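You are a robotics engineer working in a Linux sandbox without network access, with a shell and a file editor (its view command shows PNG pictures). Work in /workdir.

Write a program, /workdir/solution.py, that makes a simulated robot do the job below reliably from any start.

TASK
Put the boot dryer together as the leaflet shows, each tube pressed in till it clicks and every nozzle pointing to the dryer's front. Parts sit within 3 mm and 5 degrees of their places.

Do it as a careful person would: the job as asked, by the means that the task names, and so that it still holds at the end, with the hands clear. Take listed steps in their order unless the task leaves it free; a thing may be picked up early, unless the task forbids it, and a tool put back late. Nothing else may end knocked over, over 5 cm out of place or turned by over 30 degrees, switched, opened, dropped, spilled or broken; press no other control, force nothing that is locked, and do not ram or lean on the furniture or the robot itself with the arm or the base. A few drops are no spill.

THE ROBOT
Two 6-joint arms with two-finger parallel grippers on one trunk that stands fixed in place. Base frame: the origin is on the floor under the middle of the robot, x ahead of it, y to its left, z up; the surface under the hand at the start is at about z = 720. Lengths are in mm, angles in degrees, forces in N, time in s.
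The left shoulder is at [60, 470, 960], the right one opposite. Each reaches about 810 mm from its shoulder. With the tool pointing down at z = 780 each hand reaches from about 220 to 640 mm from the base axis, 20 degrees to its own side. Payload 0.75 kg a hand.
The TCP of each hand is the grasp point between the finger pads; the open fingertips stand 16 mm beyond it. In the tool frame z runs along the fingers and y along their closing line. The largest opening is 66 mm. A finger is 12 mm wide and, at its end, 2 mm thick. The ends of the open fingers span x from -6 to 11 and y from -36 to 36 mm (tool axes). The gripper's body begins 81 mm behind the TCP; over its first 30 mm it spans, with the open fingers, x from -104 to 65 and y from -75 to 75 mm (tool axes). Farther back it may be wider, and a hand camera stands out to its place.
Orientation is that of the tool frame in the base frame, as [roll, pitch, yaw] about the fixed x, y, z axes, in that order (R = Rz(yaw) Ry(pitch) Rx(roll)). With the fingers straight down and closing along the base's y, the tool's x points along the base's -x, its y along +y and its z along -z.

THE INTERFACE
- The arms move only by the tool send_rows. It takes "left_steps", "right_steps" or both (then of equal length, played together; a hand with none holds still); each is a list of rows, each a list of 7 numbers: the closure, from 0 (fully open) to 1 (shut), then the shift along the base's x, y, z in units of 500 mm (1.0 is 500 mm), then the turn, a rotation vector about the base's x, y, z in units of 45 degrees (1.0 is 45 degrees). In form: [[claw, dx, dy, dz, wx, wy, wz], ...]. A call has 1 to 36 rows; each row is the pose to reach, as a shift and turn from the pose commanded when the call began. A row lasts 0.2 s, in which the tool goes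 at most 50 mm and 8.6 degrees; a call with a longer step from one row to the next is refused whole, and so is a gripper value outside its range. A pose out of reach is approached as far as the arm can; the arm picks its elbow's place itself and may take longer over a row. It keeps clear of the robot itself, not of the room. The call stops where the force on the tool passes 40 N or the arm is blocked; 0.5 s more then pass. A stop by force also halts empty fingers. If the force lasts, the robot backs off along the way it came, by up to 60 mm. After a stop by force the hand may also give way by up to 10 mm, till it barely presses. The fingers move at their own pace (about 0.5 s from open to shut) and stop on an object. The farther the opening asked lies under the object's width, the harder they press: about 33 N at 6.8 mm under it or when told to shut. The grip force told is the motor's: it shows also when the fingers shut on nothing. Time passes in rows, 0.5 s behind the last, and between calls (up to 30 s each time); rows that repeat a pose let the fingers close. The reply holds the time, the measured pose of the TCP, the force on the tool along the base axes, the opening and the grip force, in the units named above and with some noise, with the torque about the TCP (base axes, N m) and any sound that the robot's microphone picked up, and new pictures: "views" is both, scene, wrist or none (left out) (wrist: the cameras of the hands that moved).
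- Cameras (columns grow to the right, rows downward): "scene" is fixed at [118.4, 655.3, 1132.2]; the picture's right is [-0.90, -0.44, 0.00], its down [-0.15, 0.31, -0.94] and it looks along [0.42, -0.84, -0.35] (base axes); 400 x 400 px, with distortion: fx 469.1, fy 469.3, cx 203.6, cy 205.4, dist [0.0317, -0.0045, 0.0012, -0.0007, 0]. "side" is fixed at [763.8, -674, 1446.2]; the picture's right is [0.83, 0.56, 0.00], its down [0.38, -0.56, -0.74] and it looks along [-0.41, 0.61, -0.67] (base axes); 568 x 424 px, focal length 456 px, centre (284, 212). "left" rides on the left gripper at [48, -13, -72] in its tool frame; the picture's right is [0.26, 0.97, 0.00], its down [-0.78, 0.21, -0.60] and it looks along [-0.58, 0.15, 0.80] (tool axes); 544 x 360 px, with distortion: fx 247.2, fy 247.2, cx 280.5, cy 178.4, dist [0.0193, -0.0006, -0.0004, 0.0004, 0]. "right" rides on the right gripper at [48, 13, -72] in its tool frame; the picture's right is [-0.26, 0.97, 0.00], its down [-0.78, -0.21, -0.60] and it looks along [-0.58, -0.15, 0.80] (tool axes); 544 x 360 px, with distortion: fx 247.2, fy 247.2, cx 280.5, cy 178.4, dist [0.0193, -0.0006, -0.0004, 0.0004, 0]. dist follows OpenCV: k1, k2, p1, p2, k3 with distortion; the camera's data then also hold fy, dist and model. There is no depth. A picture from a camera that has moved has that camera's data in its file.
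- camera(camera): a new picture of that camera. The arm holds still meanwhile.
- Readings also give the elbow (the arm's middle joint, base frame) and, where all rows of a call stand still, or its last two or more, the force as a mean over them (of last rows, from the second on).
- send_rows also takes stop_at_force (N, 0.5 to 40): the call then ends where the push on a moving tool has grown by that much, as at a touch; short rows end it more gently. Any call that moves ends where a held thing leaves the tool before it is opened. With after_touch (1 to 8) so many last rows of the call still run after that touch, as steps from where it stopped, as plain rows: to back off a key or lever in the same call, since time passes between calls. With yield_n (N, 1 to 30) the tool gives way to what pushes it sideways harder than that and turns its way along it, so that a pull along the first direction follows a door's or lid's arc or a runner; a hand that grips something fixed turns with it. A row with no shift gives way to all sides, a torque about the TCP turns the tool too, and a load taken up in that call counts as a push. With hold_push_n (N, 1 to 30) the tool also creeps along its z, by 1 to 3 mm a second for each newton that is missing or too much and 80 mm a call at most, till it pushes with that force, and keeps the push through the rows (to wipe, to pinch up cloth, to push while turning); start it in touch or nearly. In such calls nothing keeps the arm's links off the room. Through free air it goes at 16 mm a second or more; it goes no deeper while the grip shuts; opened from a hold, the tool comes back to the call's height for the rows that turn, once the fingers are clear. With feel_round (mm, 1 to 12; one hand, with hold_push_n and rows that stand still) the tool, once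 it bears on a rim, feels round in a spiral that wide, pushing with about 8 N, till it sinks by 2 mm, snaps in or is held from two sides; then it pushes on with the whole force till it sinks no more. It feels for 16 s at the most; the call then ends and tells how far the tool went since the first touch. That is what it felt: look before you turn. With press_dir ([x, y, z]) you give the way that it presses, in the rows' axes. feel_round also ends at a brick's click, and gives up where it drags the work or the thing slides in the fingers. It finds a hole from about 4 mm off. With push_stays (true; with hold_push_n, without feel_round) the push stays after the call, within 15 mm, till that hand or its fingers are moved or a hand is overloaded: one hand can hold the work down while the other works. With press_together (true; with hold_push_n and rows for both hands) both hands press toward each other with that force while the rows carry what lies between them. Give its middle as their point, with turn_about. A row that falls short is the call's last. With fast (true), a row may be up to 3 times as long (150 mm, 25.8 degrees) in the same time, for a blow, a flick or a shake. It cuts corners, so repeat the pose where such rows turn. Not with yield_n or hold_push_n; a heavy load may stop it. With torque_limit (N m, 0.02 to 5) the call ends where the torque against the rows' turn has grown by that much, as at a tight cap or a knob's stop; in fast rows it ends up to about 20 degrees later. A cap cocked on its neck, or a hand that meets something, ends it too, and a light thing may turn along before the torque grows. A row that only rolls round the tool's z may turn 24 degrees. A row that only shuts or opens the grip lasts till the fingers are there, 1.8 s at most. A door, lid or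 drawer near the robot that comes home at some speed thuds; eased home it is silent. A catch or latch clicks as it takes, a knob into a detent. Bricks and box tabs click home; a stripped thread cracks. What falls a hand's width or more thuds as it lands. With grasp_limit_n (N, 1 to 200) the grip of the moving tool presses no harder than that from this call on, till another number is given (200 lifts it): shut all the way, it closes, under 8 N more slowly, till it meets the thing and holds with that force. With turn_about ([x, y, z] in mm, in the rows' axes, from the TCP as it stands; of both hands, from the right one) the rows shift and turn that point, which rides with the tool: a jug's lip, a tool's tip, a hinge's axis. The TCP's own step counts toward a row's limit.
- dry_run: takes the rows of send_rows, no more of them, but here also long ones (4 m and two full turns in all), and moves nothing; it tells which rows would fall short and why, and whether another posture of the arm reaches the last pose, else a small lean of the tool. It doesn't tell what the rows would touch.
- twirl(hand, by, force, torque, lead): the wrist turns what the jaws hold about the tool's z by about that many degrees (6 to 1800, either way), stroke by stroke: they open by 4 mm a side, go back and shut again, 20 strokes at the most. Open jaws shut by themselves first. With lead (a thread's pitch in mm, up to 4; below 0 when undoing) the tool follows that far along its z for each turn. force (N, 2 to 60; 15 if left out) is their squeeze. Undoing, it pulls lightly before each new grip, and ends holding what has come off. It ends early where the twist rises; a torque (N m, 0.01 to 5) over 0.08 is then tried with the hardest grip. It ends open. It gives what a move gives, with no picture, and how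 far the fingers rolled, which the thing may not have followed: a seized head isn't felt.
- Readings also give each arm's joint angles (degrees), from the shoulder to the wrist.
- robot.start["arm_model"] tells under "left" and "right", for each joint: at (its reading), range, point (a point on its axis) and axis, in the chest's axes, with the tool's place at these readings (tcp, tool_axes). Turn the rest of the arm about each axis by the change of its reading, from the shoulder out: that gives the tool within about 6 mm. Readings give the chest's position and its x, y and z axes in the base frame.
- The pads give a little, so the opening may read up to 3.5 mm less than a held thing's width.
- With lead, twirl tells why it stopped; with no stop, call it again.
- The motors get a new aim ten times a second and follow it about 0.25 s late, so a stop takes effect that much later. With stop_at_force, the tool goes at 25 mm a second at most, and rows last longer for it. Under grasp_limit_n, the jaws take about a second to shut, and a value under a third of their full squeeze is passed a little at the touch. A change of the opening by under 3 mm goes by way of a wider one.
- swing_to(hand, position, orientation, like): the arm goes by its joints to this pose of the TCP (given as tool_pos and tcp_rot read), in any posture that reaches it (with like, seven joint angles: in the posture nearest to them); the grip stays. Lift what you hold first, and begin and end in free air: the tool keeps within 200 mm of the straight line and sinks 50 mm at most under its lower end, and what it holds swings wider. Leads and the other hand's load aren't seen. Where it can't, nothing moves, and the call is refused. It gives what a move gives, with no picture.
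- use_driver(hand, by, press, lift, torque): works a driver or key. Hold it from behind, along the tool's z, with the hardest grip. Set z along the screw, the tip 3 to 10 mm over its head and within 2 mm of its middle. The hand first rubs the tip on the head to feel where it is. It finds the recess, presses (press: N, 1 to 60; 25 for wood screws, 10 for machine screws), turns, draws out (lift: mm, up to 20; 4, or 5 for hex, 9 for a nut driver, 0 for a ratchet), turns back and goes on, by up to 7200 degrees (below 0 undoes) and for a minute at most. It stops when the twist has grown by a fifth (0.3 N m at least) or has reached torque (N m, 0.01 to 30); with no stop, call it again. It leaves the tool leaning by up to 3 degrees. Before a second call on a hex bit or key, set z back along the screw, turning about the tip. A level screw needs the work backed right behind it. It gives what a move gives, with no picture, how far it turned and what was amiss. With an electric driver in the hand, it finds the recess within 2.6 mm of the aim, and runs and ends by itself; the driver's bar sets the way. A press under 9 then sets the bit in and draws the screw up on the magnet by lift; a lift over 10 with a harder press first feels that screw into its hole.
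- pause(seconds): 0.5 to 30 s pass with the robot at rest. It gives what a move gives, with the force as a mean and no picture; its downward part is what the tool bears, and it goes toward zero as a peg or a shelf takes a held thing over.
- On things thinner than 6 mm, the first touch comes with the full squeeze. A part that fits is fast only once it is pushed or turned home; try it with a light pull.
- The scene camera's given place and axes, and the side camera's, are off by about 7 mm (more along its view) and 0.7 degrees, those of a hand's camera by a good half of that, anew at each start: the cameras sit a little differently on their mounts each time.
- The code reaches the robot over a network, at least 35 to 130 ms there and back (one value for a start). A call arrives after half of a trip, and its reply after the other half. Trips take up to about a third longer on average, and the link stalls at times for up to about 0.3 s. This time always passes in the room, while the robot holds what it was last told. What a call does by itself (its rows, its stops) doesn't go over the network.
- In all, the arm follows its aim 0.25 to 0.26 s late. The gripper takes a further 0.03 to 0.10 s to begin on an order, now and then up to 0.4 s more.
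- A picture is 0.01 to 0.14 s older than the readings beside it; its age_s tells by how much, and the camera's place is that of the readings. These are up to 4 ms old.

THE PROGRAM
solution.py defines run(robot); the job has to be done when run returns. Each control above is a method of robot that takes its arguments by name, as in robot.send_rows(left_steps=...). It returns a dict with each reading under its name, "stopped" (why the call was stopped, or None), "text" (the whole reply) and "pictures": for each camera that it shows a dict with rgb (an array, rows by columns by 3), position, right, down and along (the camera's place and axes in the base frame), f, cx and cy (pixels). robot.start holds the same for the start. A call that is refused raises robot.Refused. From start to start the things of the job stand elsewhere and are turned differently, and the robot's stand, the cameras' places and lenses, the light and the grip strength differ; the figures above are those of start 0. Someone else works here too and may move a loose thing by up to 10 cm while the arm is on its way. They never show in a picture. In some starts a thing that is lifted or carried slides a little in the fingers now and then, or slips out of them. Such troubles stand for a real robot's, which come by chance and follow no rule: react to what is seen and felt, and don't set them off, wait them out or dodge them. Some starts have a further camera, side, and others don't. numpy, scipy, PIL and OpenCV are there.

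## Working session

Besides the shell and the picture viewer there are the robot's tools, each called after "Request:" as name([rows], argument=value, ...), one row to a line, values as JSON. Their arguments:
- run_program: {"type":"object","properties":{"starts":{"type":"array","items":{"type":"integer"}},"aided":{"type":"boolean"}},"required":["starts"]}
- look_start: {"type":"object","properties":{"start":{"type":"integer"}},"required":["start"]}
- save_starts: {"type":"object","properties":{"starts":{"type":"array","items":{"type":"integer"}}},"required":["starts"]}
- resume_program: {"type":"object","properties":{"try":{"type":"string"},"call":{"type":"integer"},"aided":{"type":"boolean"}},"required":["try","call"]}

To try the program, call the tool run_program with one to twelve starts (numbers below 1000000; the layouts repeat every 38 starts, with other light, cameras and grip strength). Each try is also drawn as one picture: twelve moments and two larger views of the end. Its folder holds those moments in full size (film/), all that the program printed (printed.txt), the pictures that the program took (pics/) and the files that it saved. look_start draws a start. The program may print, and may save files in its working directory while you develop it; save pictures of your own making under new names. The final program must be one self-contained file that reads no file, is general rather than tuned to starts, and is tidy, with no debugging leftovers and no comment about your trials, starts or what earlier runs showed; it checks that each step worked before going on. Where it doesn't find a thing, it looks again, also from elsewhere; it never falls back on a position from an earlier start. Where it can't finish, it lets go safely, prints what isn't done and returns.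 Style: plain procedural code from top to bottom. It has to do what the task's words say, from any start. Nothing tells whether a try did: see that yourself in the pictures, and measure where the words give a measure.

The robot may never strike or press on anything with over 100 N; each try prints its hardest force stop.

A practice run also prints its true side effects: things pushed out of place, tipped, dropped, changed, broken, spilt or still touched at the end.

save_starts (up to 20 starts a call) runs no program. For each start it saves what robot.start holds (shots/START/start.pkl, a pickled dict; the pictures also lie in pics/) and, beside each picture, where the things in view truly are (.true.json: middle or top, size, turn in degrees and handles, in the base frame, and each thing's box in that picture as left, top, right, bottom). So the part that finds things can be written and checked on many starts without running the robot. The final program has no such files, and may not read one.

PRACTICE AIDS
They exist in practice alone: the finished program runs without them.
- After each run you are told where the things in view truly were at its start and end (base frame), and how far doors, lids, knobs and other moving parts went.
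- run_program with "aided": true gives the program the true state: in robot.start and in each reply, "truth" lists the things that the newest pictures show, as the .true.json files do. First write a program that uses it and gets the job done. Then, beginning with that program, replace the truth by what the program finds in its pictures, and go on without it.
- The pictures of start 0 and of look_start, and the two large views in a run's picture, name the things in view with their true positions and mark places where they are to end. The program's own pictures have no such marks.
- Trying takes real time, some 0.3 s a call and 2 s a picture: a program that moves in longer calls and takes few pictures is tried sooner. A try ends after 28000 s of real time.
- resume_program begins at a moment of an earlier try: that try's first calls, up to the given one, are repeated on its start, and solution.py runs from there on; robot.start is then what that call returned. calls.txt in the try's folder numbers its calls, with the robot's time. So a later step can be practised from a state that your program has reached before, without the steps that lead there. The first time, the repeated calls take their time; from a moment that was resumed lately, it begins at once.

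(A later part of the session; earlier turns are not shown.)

Request:
run_program(starts=[162,163,164,165,166,167,168])

```text
start 162: the program ran to its end; ended at 518 s after 395 calls; force stops 0; side effects: none; picture: runs/037_start162/film.png
truly, at the start (base frame, mm): orange nozzle middle [511.0, -204.0, 781.0], turned -55.0 degrees; orange nozzle middle [402.0, -314.0, 781.0], turned -30.0 degrees; teal nozzle middle [520.0, -294.0, 774.0], turned -140.0 degrees; teal nozzle middle [403.0, -192.0, 774.0], turned -115.0 degrees; long dryer tube middle [525.0, 340.0, 809.0], turned -90.0 degrees; long dryer tube middle [410.0, 235.0, 809.0], turned -90.0 degrees; short dryer tube middle [525.0, 235.0, 777.0], turned -90.0 degrees; short dryer tube middle [410.0, 340.0, 777.0], turned -90.0 degrees; boot dryer base middle [470.0, 20.0, 769.0], turned -90.0 degrees; boot dryer work board middle [440.0, 20.0, 735.0], turned -90.0 degrees; leaflet middle [724.0, 30.0, 853.0], turned -89.0 degrees
truly, at the end (base frame, mm): orange nozzle middle [496.0, -54.0, 978.0], turned -91.0 degrees; orange nozzle middle [496.0, 95.0, 978.0], turned -88.0 degrees; teal nozzle middle [423.0, -24.0, 905.0], turned -90.0 degrees; teal nozzle middle [423.0, 65.0, 905.0], turned -90.0 degrees; long dryer tube middle [512.0, -55.0, 869.0], turned -81.0 degrees; long dryer tube middle [512.0, 95.0, 869.0], turned -90.0 degrees; short dryer tube middle [430.0, 65.0, 836.0], turned -37.0 degrees; short dryer tube middle [430.0, -25.0, 836.0], turned 1.0 degrees

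start 163: the program ran to its end; ended at 650 s after 454 calls; force stops 0; side effects: none; picture: runs/037_start163/film.png
truly, at the start (base frame, mm): orange nozzle middle [461.0, -204.0, 781.0], turned -55.0 degrees; orange nozzle middle [352.0, -314.0, 781.0], turned -30.0 degrees; teal nozzle middle [470.0, -294.0, 774.0], turned -140.0 degrees; teal nozzle middle [353.0, -192.0, 774.0], turned -115.0 degrees; long dryer tube middle [475.0, 340.0, 809.0], turned -90.0 degrees; long dryer tube middle [259.0, 171.0, 749.0], turned -59.0 degrees; short dryer tube middle [475.0, 235.0, 777.0], turned -90.0 degrees; short dryer tube middle [360.0, 340.0, 777.0], turned -90.0 degrees; boot dryer base middle [420.0, 20.0, 769.0], turned -90.0 degrees; boot dryer work board middle [390.0, 20.0, 735.0], turned -90.0 degrees; leaflet middle [682.0, -15.0, 853.0], turned -90.0 degrees
truly, at the end (base frame, mm): orange nozzle middle [446.0, -55.0, 978.0], turned -90.0 degrees; orange nozzle middle [446.0, 94.0, 978.0], turned -88.0 degrees; teal nozzle middle [373.0, -25.0, 905.0], turned -90.0 degrees; teal nozzle middle [373.0, 65.0, 905.0], turned -90.0 degrees; long dryer tube middle [463.0, -55.0, 869.0], turned -71.0 degrees; long dryer tube middle [463.0, 95.0, 869.0], turned 106.0 degrees; short dryer tube middle [381.0, -25.0, 836.0], turned 1.0 degrees; short dryer tube middle [381.0, 65.0, 836.0], turned 22.0 degrees

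start 164: the program ran to its end; ended at 518 s after 381 calls; force stops 0; side effects: none; picture: runs/037_start164/film.png
truly, at the start (base frame, mm): orange nozzle middle [461.0, -255.0, 781.0], turned -55.0 degrees; orange nozzle middle [352.0, -365.0, 781.0], turned -30.0 degrees; teal nozzle middle [470.0, -344.0, 774.0], turned -140.0 degrees; teal nozzle middle [353.0, -242.0, 774.0], turned -115.0 degrees; long dryer tube middle [475.0, 290.0, 809.0], turned -90.0 degrees; long dryer tube middle [360.0, 185.0, 809.0], turned -90.0 degrees; short dryer tube middle [475.0, 185.0, 777.0], turned -90.0 degrees; short dryer tube middle [360.0, 290.0, 777.0], turned -90.0 degrees; boot dryer base middle [420.0, -30.0, 769.0], turned -90.0 degrees; boot dryer work board middle [390.0, -30.0, 735.0], turned -90.0 degrees; leaflet middle [698.0, 50.0, 853.0], turned -100.0 degrees
truly, at the end (base frame, mm): orange nozzle middle [445.0, -105.0, 978.0], turned -90.0 degrees; orange nozzle middle [446.0, 45.0, 978.0], turned -89.0 degrees; teal nozzle middle [373.0, -75.0, 905.0], turned -90.0 degrees; teal nozzle middle [373.0, 15.0, 905.0], turned -90.0 degrees; long dryer tube middle [462.0, -105.0, 869.0], turned -64.0 degrees; long dryer tube middle [462.0, 45.0, 869.0], turned 133.0 degrees; short dryer tube middle [380.0, 15.0, 836.0], turned 16.0 degrees; short dryer tube middle [380.0, -75.0, 836.0], turned -164.0 degrees

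start 165: the program ran to its end; ended at 589 s after 436 calls; force stops 0; side effects: none; picture: runs/037_start165/film.png
truly, at the start (base frame, mm): orange nozzle middle [461.0, -205.0, 781.0], turned -55.0 degrees; orange nozzle middle [352.0, -315.0, 781.0], turned -30.0 degrees; teal nozzle middle [470.0, -294.0, 774.0], turned -140.0 degrees; teal nozzle middle [353.0, -192.0, 774.0], turned -115.0 degrees; long dryer tube middle [475.0, 340.0, 809.0], turned -90.0 degrees; long dryer tube middle [360.0, 235.0, 809.0], turned -90.0 degrees; short dryer tube middle [475.0, 235.0, 777.0], turned -90.0 degrees; short dryer tube middle [360.0, 340.0, 777.0], turned -90.0 degrees; boot dryer base middle [420.0, 20.0, 769.0], turned -90.0 degrees; boot dryer work board middle [390.0, 20.0, 735.0], turned -90.0 degrees; leaflet middle [683.0, 31.0, 853.0], turned -94.0 degrees
truly, at the end (base frame, mm): orange nozzle middle [446.0, -55.0, 978.0], turned -90.0 degrees; orange nozzle middle [446.0, 95.0, 978.0], turned -87.0 degrees; teal nozzle middle [373.0, -25.0, 905.0], turned -90.0 degrees; teal nozzle middle [373.0, 66.0, 905.0], turned -90.0 degrees; long dryer tube middle [462.0, -55.0, 869.0], turned -72.0 degrees; long dryer tube middle [462.0, 95.0, 869.0], turned 104.0 degrees; short dryer tube middle [380.0, -25.0, 836.0], turned 4.0 degrees; short dryer tube middle [380.0, 65.0, 836.0], turned 6.0 degrees

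start 166: the program ran to its end; ended at 581 s after 443 calls; force stops 0; side effects: none; picture: runs/037_start166/film.png
truly, at the start (base frame, mm): orange nozzle middle [461.0, -155.0, 781.0], turned -55.0 degrees; orange nozzle middle [352.0, -265.0, 781.0], turned -30.0 degrees; teal nozzle middle [470.0, -244.0, 774.0], turned -140.0 degrees; teal nozzle middle [353.0, -142.0, 774.0], turned -115.0 degrees; long dryer tube middle [475.0, 390.0, 809.0], turned -90.0 degrees; long dryer tube middle [360.0, 285.0, 809.0], turned -90.0 degrees; short dryer tube middle [475.0, 285.0, 777.0], turned -90.0 degrees; short dryer tube middle [360.0, 390.0, 777.0], turned -90.0 degrees; boot dryer base middle [420.0, 70.0, 769.0], turned -90.0 degrees; boot dryer work board middle [390.0, 70.0, 735.0], turned -90.0 degrees
truly, at the end (base frame, mm): orange nozzle middle [446.0, -5.0, 978.0], turned -88.0 degrees; orange nozzle middle [445.0, 145.0, 978.0], turned -89.0 degrees; teal nozzle middle [373.0, 25.0, 905.0], turned -90.0 degrees; teal nozzle middle [373.0, 115.0, 905.0], turned -91.0 degrees; long dryer tube middle [463.0, -5.0, 869.0], turned -79.0 degrees; long dryer tube middle [463.0, 145.0, 869.0], turned 104.0 degrees; short dryer tube middle [381.0, 25.0, 836.0], turned 3.0 degrees; short dryer tube middle [381.0, 115.0, 836.0], turned -173.0 degrees

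start 167: the program ran to its end; ended at 545 s after 400 calls; force stops 0; side effects: none; picture: runs/037_start167/film.png
truly, at the start (base frame, mm): orange nozzle middle [511.0, -205.0, 781.0], turned -55.0 degrees; orange nozzle middle [402.0, -315.0, 781.0], turned -30.0 degrees; teal nozzle middle [520.0, -294.0, 774.0], turned -140.0 degrees; teal nozzle middle [403.0, -192.0, 774.0], turned -115.0 degrees; long dryer tube middle [525.0, 340.0, 809.0], turned -90.0 degrees; long dryer tube middle [410.0, 235.0, 809.0], turned -90.0 degrees; short dryer tube middle [525.0, 235.0, 777.0], turned -90.0 degrees; short dryer tube middle [410.0, 340.0, 777.0], turned -90.0 degrees; boot dryer base middle [470.0, 20.0, 769.0], turned -90.0 degrees; boot dryer work board middle [440.0, 20.0, 735.0], turned -90.0 degrees
truly, at the end (base frame, mm): orange nozzle middle [496.0, -54.0, 978.0], turned -91.0 degrees; orange nozzle middle [496.0, 95.0, 978.0], turned -88.0 degrees; teal nozzle middle [423.0, -25.0, 905.0], turned -90.0 degrees; teal nozzle middle [423.0, 65.0, 905.0], turned -89.0 degrees; long dryer tube middle [512.0, -55.0, 869.0], turned -85.0 degrees; long dryer tube middle [512.0, 95.0, 869.0], turned -93.0 degrees; short dryer tube middle [430.0, 65.0, 836.0], turned -31.0 degrees; short dryer tube middle [430.0, -25.0, 836.0], turned 12.0 degrees

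start 168: the program ran to its end; ended at 620 s after 435 calls; force stops 0; side effects: none; picture: runs/037_start168/film.png
truly, at the start (base frame, mm): orange nozzle middle [511.0, -355.0, 781.0], turned -55.0 degrees; orange nozzle middle [402.0, -465.0, 781.0], turned -30.0 degrees; teal nozzle middle [520.0, -444.0, 774.0], turned -140.0 degrees; teal nozzle middle [403.0, -342.0, 774.0], turned -115.0 degrees; long dryer tube middle [525.0, 190.0, 809.0], turned -90.0 degrees; long dryer tube middle [410.0, 85.0, 809.0], turned -90.0 degrees; short dryer tube middle [525.0, 85.0, 777.0], turned -90.0 degrees; short dryer tube middle [410.0, 190.0, 777.0], turned -90.0 degrees; boot dryer base middle [470.0, -130.0, 769.0], turned -90.0 degrees; boot dryer work board middle [440.0, -130.0, 735.0], turned -90.0 degrees; leaflet middle [741.0, -198.0, 853.0], turned -82.0 degrees
truly, at the end (base frame, mm): orange nozzle middle [496.0, -204.0, 978.0], turned -90.0 degrees; orange nozzle middle [496.0, -55.0, 978.0], turned -89.0 degrees; teal nozzle middle [423.0, -84.0, 905.0], turned -90.0 degrees; teal nozzle middle [423.0, -174.0, 905.0], turned -89.0 degrees; long dryer tube middle [513.0, -54.0, 869.0], turned -21.0 degrees; long dryer tube middle [513.0, -204.0, 869.0], turned 2.0 degrees; short dryer tube middle [431.0, -84.0, 836.0], turned -123.0 degrees; short dryer tube middle [431.0, -174.0, 836.0], turned -29.0 degrees
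```

Request:
run_program(starts=[169,170,171,172,173,174,175])

```text
start 169: the program ran to its end; ended at 634 s after 466 calls; force stops 0; side effects: none; picture: runs/038_start169/film.png
truly, at the start (base frame, mm): orange nozzle middle [411.0, -155.0, 781.0], turned -55.0 degrees; orange nozzle middle [302.0, -265.0, 781.0], turned -30.0 degrees; teal nozzle middle [420.0, -244.0, 774.0], turned -140.0 degrees; teal nozzle middle [303.0, -142.0, 774.0], turned -115.0 degrees; long dryer tube middle [425.0, 390.0, 809.0], turned -90.0 degrees; long dryer tube middle [310.0, 285.0, 809.0], turned -90.0 degrees; short dryer tube middle [425.0, 285.0, 777.0], turned -90.0 degrees; short dryer tube middle [310.0, 390.0, 777.0], turned -90.0 degrees; boot dryer base middle [370.0, 70.0, 769.0], turned -90.0 degrees; boot dryer work board middle [340.0, 70.0, 735.0], turned -90.0 degrees; leaflet middle [647.0, 46.0, 853.0], turned -100.0 degrees
truly, at the end (base frame, mm): orange nozzle middle [396.0, -5.0, 978.0], turned -91.0 degrees; orange nozzle middle [396.0, 145.0, 978.0], turned -90.0 degrees; teal nozzle middle [323.0, 116.0, 905.0], turned -89.0 degrees; teal nozzle middle [323.0, 25.0, 905.0], turned -90.0 degrees; long dryer tube middle [413.0, -5.0, 869.0], turned -92.0 degrees; long dryer tube middle [413.0, 145.0, 869.0], turned -68.0 degrees; short dryer tube middle [331.0, 25.0, 836.0], turned 22.0 degrees; short dryer tube middle [331.0, 115.0, 836.0], turned 42.0 degrees; yellow duster middle [485.0, -498.0, 740.0]

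start 170: the program ran to its end; ended at 680 s after 495 calls; force stops 0; side effects: none; picture: runs/038_start170/film.png
truly, at the start (base frame, mm): orange nozzle middle [561.0, -155.0, 781.0], turned -55.0 degrees; orange nozzle middle [452.0, -265.0, 781.0], turned -30.0 degrees; teal nozzle middle [570.0, -244.0, 774.0], turned -140.0 degrees; teal nozzle middle [453.0, -142.0, 774.0], turned -115.0 degrees; long dryer tube middle [575.0, 390.0, 809.0], turned -90.0 degrees; long dryer tube middle [460.0, 285.0, 809.0], turned -90.0 degrees; short dryer tube middle [575.0, 285.0, 777.0], turned -90.0 degrees; short dryer tube middle [460.0, 390.0, 777.0], turned -90.0 degrees; boot dryer base middle [520.0, 70.0, 769.0], turned -90.0 degrees; boot dryer work board middle [490.0, 70.0, 735.0], turned -90.0 degrees
truly, at the end (base frame, mm): orange nozzle middle [545.0, -4.0, 978.0], turned -91.0 degrees; orange nozzle middle [546.0, 145.0, 978.0], turned -91.0 degrees; teal nozzle middle [473.0, 26.0, 905.0], turned -90.0 degrees; teal nozzle middle [473.0, 115.0, 905.0], turned -89.0 degrees; long dryer tube middle [562.0, -5.0, 869.0], turned -89.0 degrees; long dryer tube middle [562.0, 145.0, 869.0], turned -92.0 degrees; short dryer tube middle [480.0, 115.0, 836.0], turned -22.0 degrees; short dryer tube middle [480.0, 25.0, 836.0], turned -3.0 degrees

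start 171: the program ran to its end; ended at 597 s after 444 calls; force stops 0; side effects: none; picture: runs/038_start171/film.png
truly, at the start (base frame, mm): orange nozzle middle [461.0, -155.0, 781.0], turned -55.0 degrees; orange nozzle middle [352.0, -265.0, 781.0], turned -30.0 degrees; teal nozzle middle [470.0, -244.0, 774.0], turned -140.0 degrees; teal nozzle middle [353.0, -142.0, 774.0], turned -115.0 degrees; long dryer tube middle [475.0, 390.0, 809.0], turned -90.0 degrees; long dryer tube middle [360.0, 285.0, 809.0], turned -90.0 degrees; short dryer tube middle [475.0, 285.0, 777.0], turned -90.0 degrees; short dryer tube middle [360.0, 390.0, 777.0], turned -90.0 degrees; boot dryer base middle [420.0, 70.0, 769.0], turned -90.0 degrees; boot dryer work board middle [390.0, 70.0, 735.0], turned -90.0 degrees; leaflet middle [698.0, 92.0, 853.0], turned -100.0 degrees
truly, at the end (base frame, mm): orange nozzle middle [446.0, -5.0, 978.0], turned -88.0 degrees; orange nozzle middle [446.0, 145.0, 978.0], turned -89.0 degrees; teal nozzle middle [373.0, 25.0, 905.0], turned -90.0 degrees; teal nozzle middle [373.0, 115.0, 905.0], turned -90.0 degrees; long dryer tube middle [463.0, -5.0, 869.0], turned -80.0 degrees; long dryer tube middle [463.0, 145.0, 869.0], turned 89.0 degrees; short dryer tube middle [381.0, 25.0, 836.0], turned 13.0 degrees; short dryer tube middle [381.0, 115.0, 836.0], turned 13.0 degrees

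start 172: the program ran to its end; ended at 514 s after 413 calls; force stops 0; side effects: none; picture: runs/038_start172/film.png
truly, at the start (base frame, mm): orange nozzle middle [461.0, -305.0, 781.0], turned -55.0 degrees; orange nozzle middle [352.0, -415.0, 781.0], turned -30.0 degrees; teal nozzle middle [470.0, -394.0, 774.0], turned -140.0 degrees; teal nozzle middle [353.0, -292.0, 774.0], turned -115.0 degrees; long dryer tube middle [475.0, 240.0, 809.0], turned -90.0 degrees; long dryer tube middle [360.0, 135.0, 809.0], turned -90.0 degrees; short dryer tube middle [475.0, 135.0, 777.0], turned -90.0 degrees; short dryer tube middle [360.0, 240.0, 777.0], turned -90.0 degrees; boot dryer base middle [420.0, -80.0, 769.0], turned -90.0 degrees; boot dryer work board middle [390.0, -80.0, 735.0], turned -90.0 degrees
truly, at the end (base frame, mm): orange nozzle middle [446.0, -154.0, 978.0], turned -90.0 degrees; orange nozzle middle [446.0, -4.0, 978.0], turned -89.0 degrees; teal nozzle middle [373.0, -34.0, 905.0], turned -89.0 degrees; teal nozzle middle [374.0, -124.0, 905.0], turned -90.0 degrees; long dryer tube middle [463.0, -4.0, 869.0], turned -1.0 degrees; long dryer tube middle [463.0, -154.0, 869.0], turned -56.0 degrees; short dryer tube middle [381.0, -34.0, 836.0], turned -105.0 degrees; short dryer tube middle [381.0, -124.0, 836.0], turned -160.0 degrees

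start 173: the program ran to its end; ended at 588 s after 437 calls; force stops 0; side effects: none; picture: runs/038_start173/film.png
truly, at the start (base frame, mm): orange nozzle middle [411.0, -155.0, 781.0], turned -55.0 degrees; orange nozzle middle [302.0, -265.0, 781.0], turned -30.0 degrees; teal nozzle middle [420.0, -244.0, 774.0], turned -140.0 degrees; teal nozzle middle [303.0, -142.0, 774.0], turned -115.0 degrees; long dryer tube middle [425.0, 390.0, 809.0], turned -90.0 degrees; long dryer tube middle [310.0, 285.0, 809.0], turned -90.0 degrees; short dryer tube middle [425.0, 285.0, 777.0], turned -90.0 degrees; short dryer tube middle [310.0, 390.0, 777.0], turned -90.0 degrees; boot dryer base middle [370.0, 70.0, 769.0], turned -90.0 degrees; boot dryer work board middle [340.0, 70.0, 735.0], turned -90.0 degrees; leaflet middle [650.0, 65.0, 853.0], turned -100.0 degrees
truly, at the end (base frame, mm): orange nozzle middle [395.0, -5.0, 978.0], turned -91.0 degrees; orange nozzle middle [396.0, 145.0, 978.0], turned -91.0 degrees; teal nozzle middle [323.0, 115.0, 905.0], turned -89.0 degrees; teal nozzle middle [323.0, 25.0, 905.0], turned -90.0 degrees; long dryer tube middle [412.0, -5.0, 869.0], turned -91.0 degrees; long dryer tube middle [413.0, 145.0, 869.0], turned 45.0 degrees; short dryer tube middle [330.0, 25.0, 836.0], turned 5.0 degrees; short dryer tube middle [330.0, 115.0, 836.0], turned 41.0 degrees; yellow duster middle [485.0, -498.0, 740.0]

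start 174: the program ran to its end; ended at 570 s after 424 calls; force stops 0; side effects: none; picture: runs/038_start174/film.png
truly, at the start (base frame, mm): orange nozzle middle [411.0, -305.0, 781.0], turned -55.0 degrees; orange nozzle middle [302.0, -415.0, 781.0], turned -30.0 degrees; teal nozzle middle [420.0, -394.0, 774.0], turned -140.0 degrees; teal nozzle middle [303.0, -292.0, 774.0], turned -115.0 degrees; long dryer tube middle [425.0, 240.0, 809.0], turned -90.0 degrees; long dryer tube middle [290.0, 115.0, 810.0], turned 24.0 degrees; short dryer tube middle [425.0, 135.0, 777.0], turned -90.0 degrees; short dryer tube middle [310.0, 240.0, 777.0], turned -90.0 degrees; boot dryer base middle [370.0, -80.0, 769.0], turned -90.0 degrees; boot dryer work board middle [340.0, -80.0, 735.0], turned -90.0 degrees; leaflet middle [627.0, -75.0, 853.0], turned -89.0 degrees; yellow duster middle [485.0, -648.0, 740.0]
truly, at the end (base frame, mm): orange nozzle middle [396.0, -155.0, 978.0], turned -91.0 degrees; orange nozzle middle [396.0, -5.0, 978.0], turned -91.0 degrees; teal nozzle middle [322.0, -35.0, 905.0], turned -90.0 degrees; teal nozzle middle [322.0, -125.0, 905.0], turned -90.0 degrees; long dryer tube middle [412.0, -5.0, 869.0], turned 0.0 degrees; long dryer tube middle [412.0, -155.0, 869.0], turned 23.0 degrees; short dryer tube middle [330.0, -35.0, 836.0], turned -105.0 degrees; short dryer tube middle [330.0, -125.0, 836.0], turned 0.0 degrees

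start 175: the program ran to its end; ended at 544 s after 416 calls; force stops 0; side effects: none; picture: runs/038_start175/film.png
truly, at the start (base frame, mm): orange nozzle middle [547.0, -319.0, 781.0], turned 94.0 degrees; orange nozzle middle [452.0, -415.0, 781.0], turned -30.0 degrees; teal nozzle middle [570.0, -394.0, 774.0], turned -140.0 degrees; teal nozzle middle [453.0, -292.0, 774.0], turned -115.0 degrees; long dryer tube middle [575.0, 240.0, 809.0], turned -90.0 degrees; long dryer tube middle [460.0, 135.0, 809.0], turned -90.0 degrees; short dryer tube middle [575.0, 135.0, 777.0], turned -90.0 degrees; short dryer tube middle [460.0, 240.0, 777.0], turned -90.0 degrees; boot dryer base middle [520.0, -80.0, 769.0], turned -90.0 degrees; boot dryer work board middle [490.0, -80.0, 735.0], turned -90.0 degrees
truly, at the end (base frame, mm): orange nozzle middle [546.0, -155.0, 978.0], turned -90.0 degrees; orange nozzle middle [546.0, -6.0, 978.0], turned -89.0 degrees; teal nozzle middle [473.0, -125.0, 905.0], turned -90.0 degrees; teal nozzle middle [473.0, -35.0, 905.0], turned -90.0 degrees; long dryer tube middle [563.0, -5.0, 869.0], turned -80.0 degrees; long dryer tube middle [562.0, -155.0, 869.0], turned -71.0 degrees; short dryer tube middle [481.0, -35.0, 836.0], turned -103.0 degrees; short dryer tube middle [481.0, -125.0, 836.0], turned 173.0 degrees
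```

```bash
cd /workdir; echo "printed:"; cat runs/03[5-8]_*/printed.txt | wc -c; for d in runs/03[5-8]_*; do cmp -s solution.py $d/solution.py || echo "differs $d"; done; ls -d runs/03[5-8]_* | wc -l; grep -n -i "open(\|pickle\|harness\|truth\|debug\|trial\|TODO\|imwrite\|start [0-9]" solution.py; grep -n "print(" solution.py; python3 - <<'E'
import ast
t=ast.parse(open('/workdir/solution.py').read())
defs=[n.name for n in t.body if isinstance(n,ast.FunctionDef)]
used={n.id for n in ast.walk(t) if isinstance(n,ast.Name) and isinstance(n.ctx,ast.Load)}
print('unused functions',[d for d in defs if d not in used])
names=[x.id for n in t.body if isinstance(n,ast.Assign) for g in n.targets for x in ast.walk(g) if isinstance(x,ast.Name)]
print('unused constants',[d for d in names if d not in used])
E
```

```text
printed:
0
38
1741:        print("Not done: the work board was not found, so nothing was put together.")
1746:        print("The work was broken off, because the robot refused a call:", refusal)
1749:        print("Not done: the dryer's base was not found.")
1752:        print(f"Not done: the {side} {seat['kind']} {'tube' if seat['kind'] in TUBE_LENGTH else 'nozzle'} is not in its place.")
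unused functions ['run']
unused constants []
```

View /workdir/runs/038_start175/film.png

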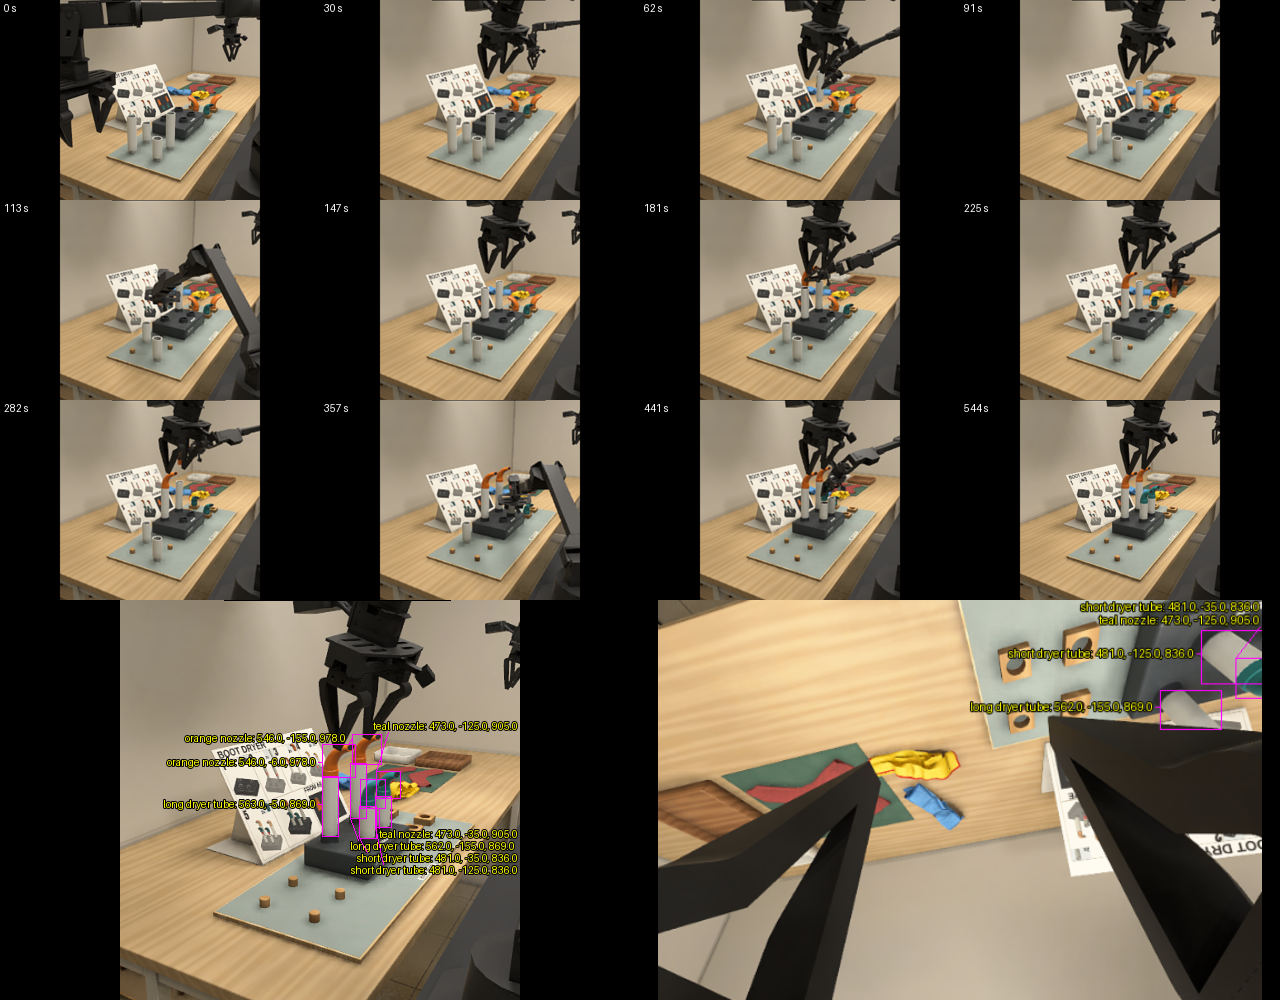

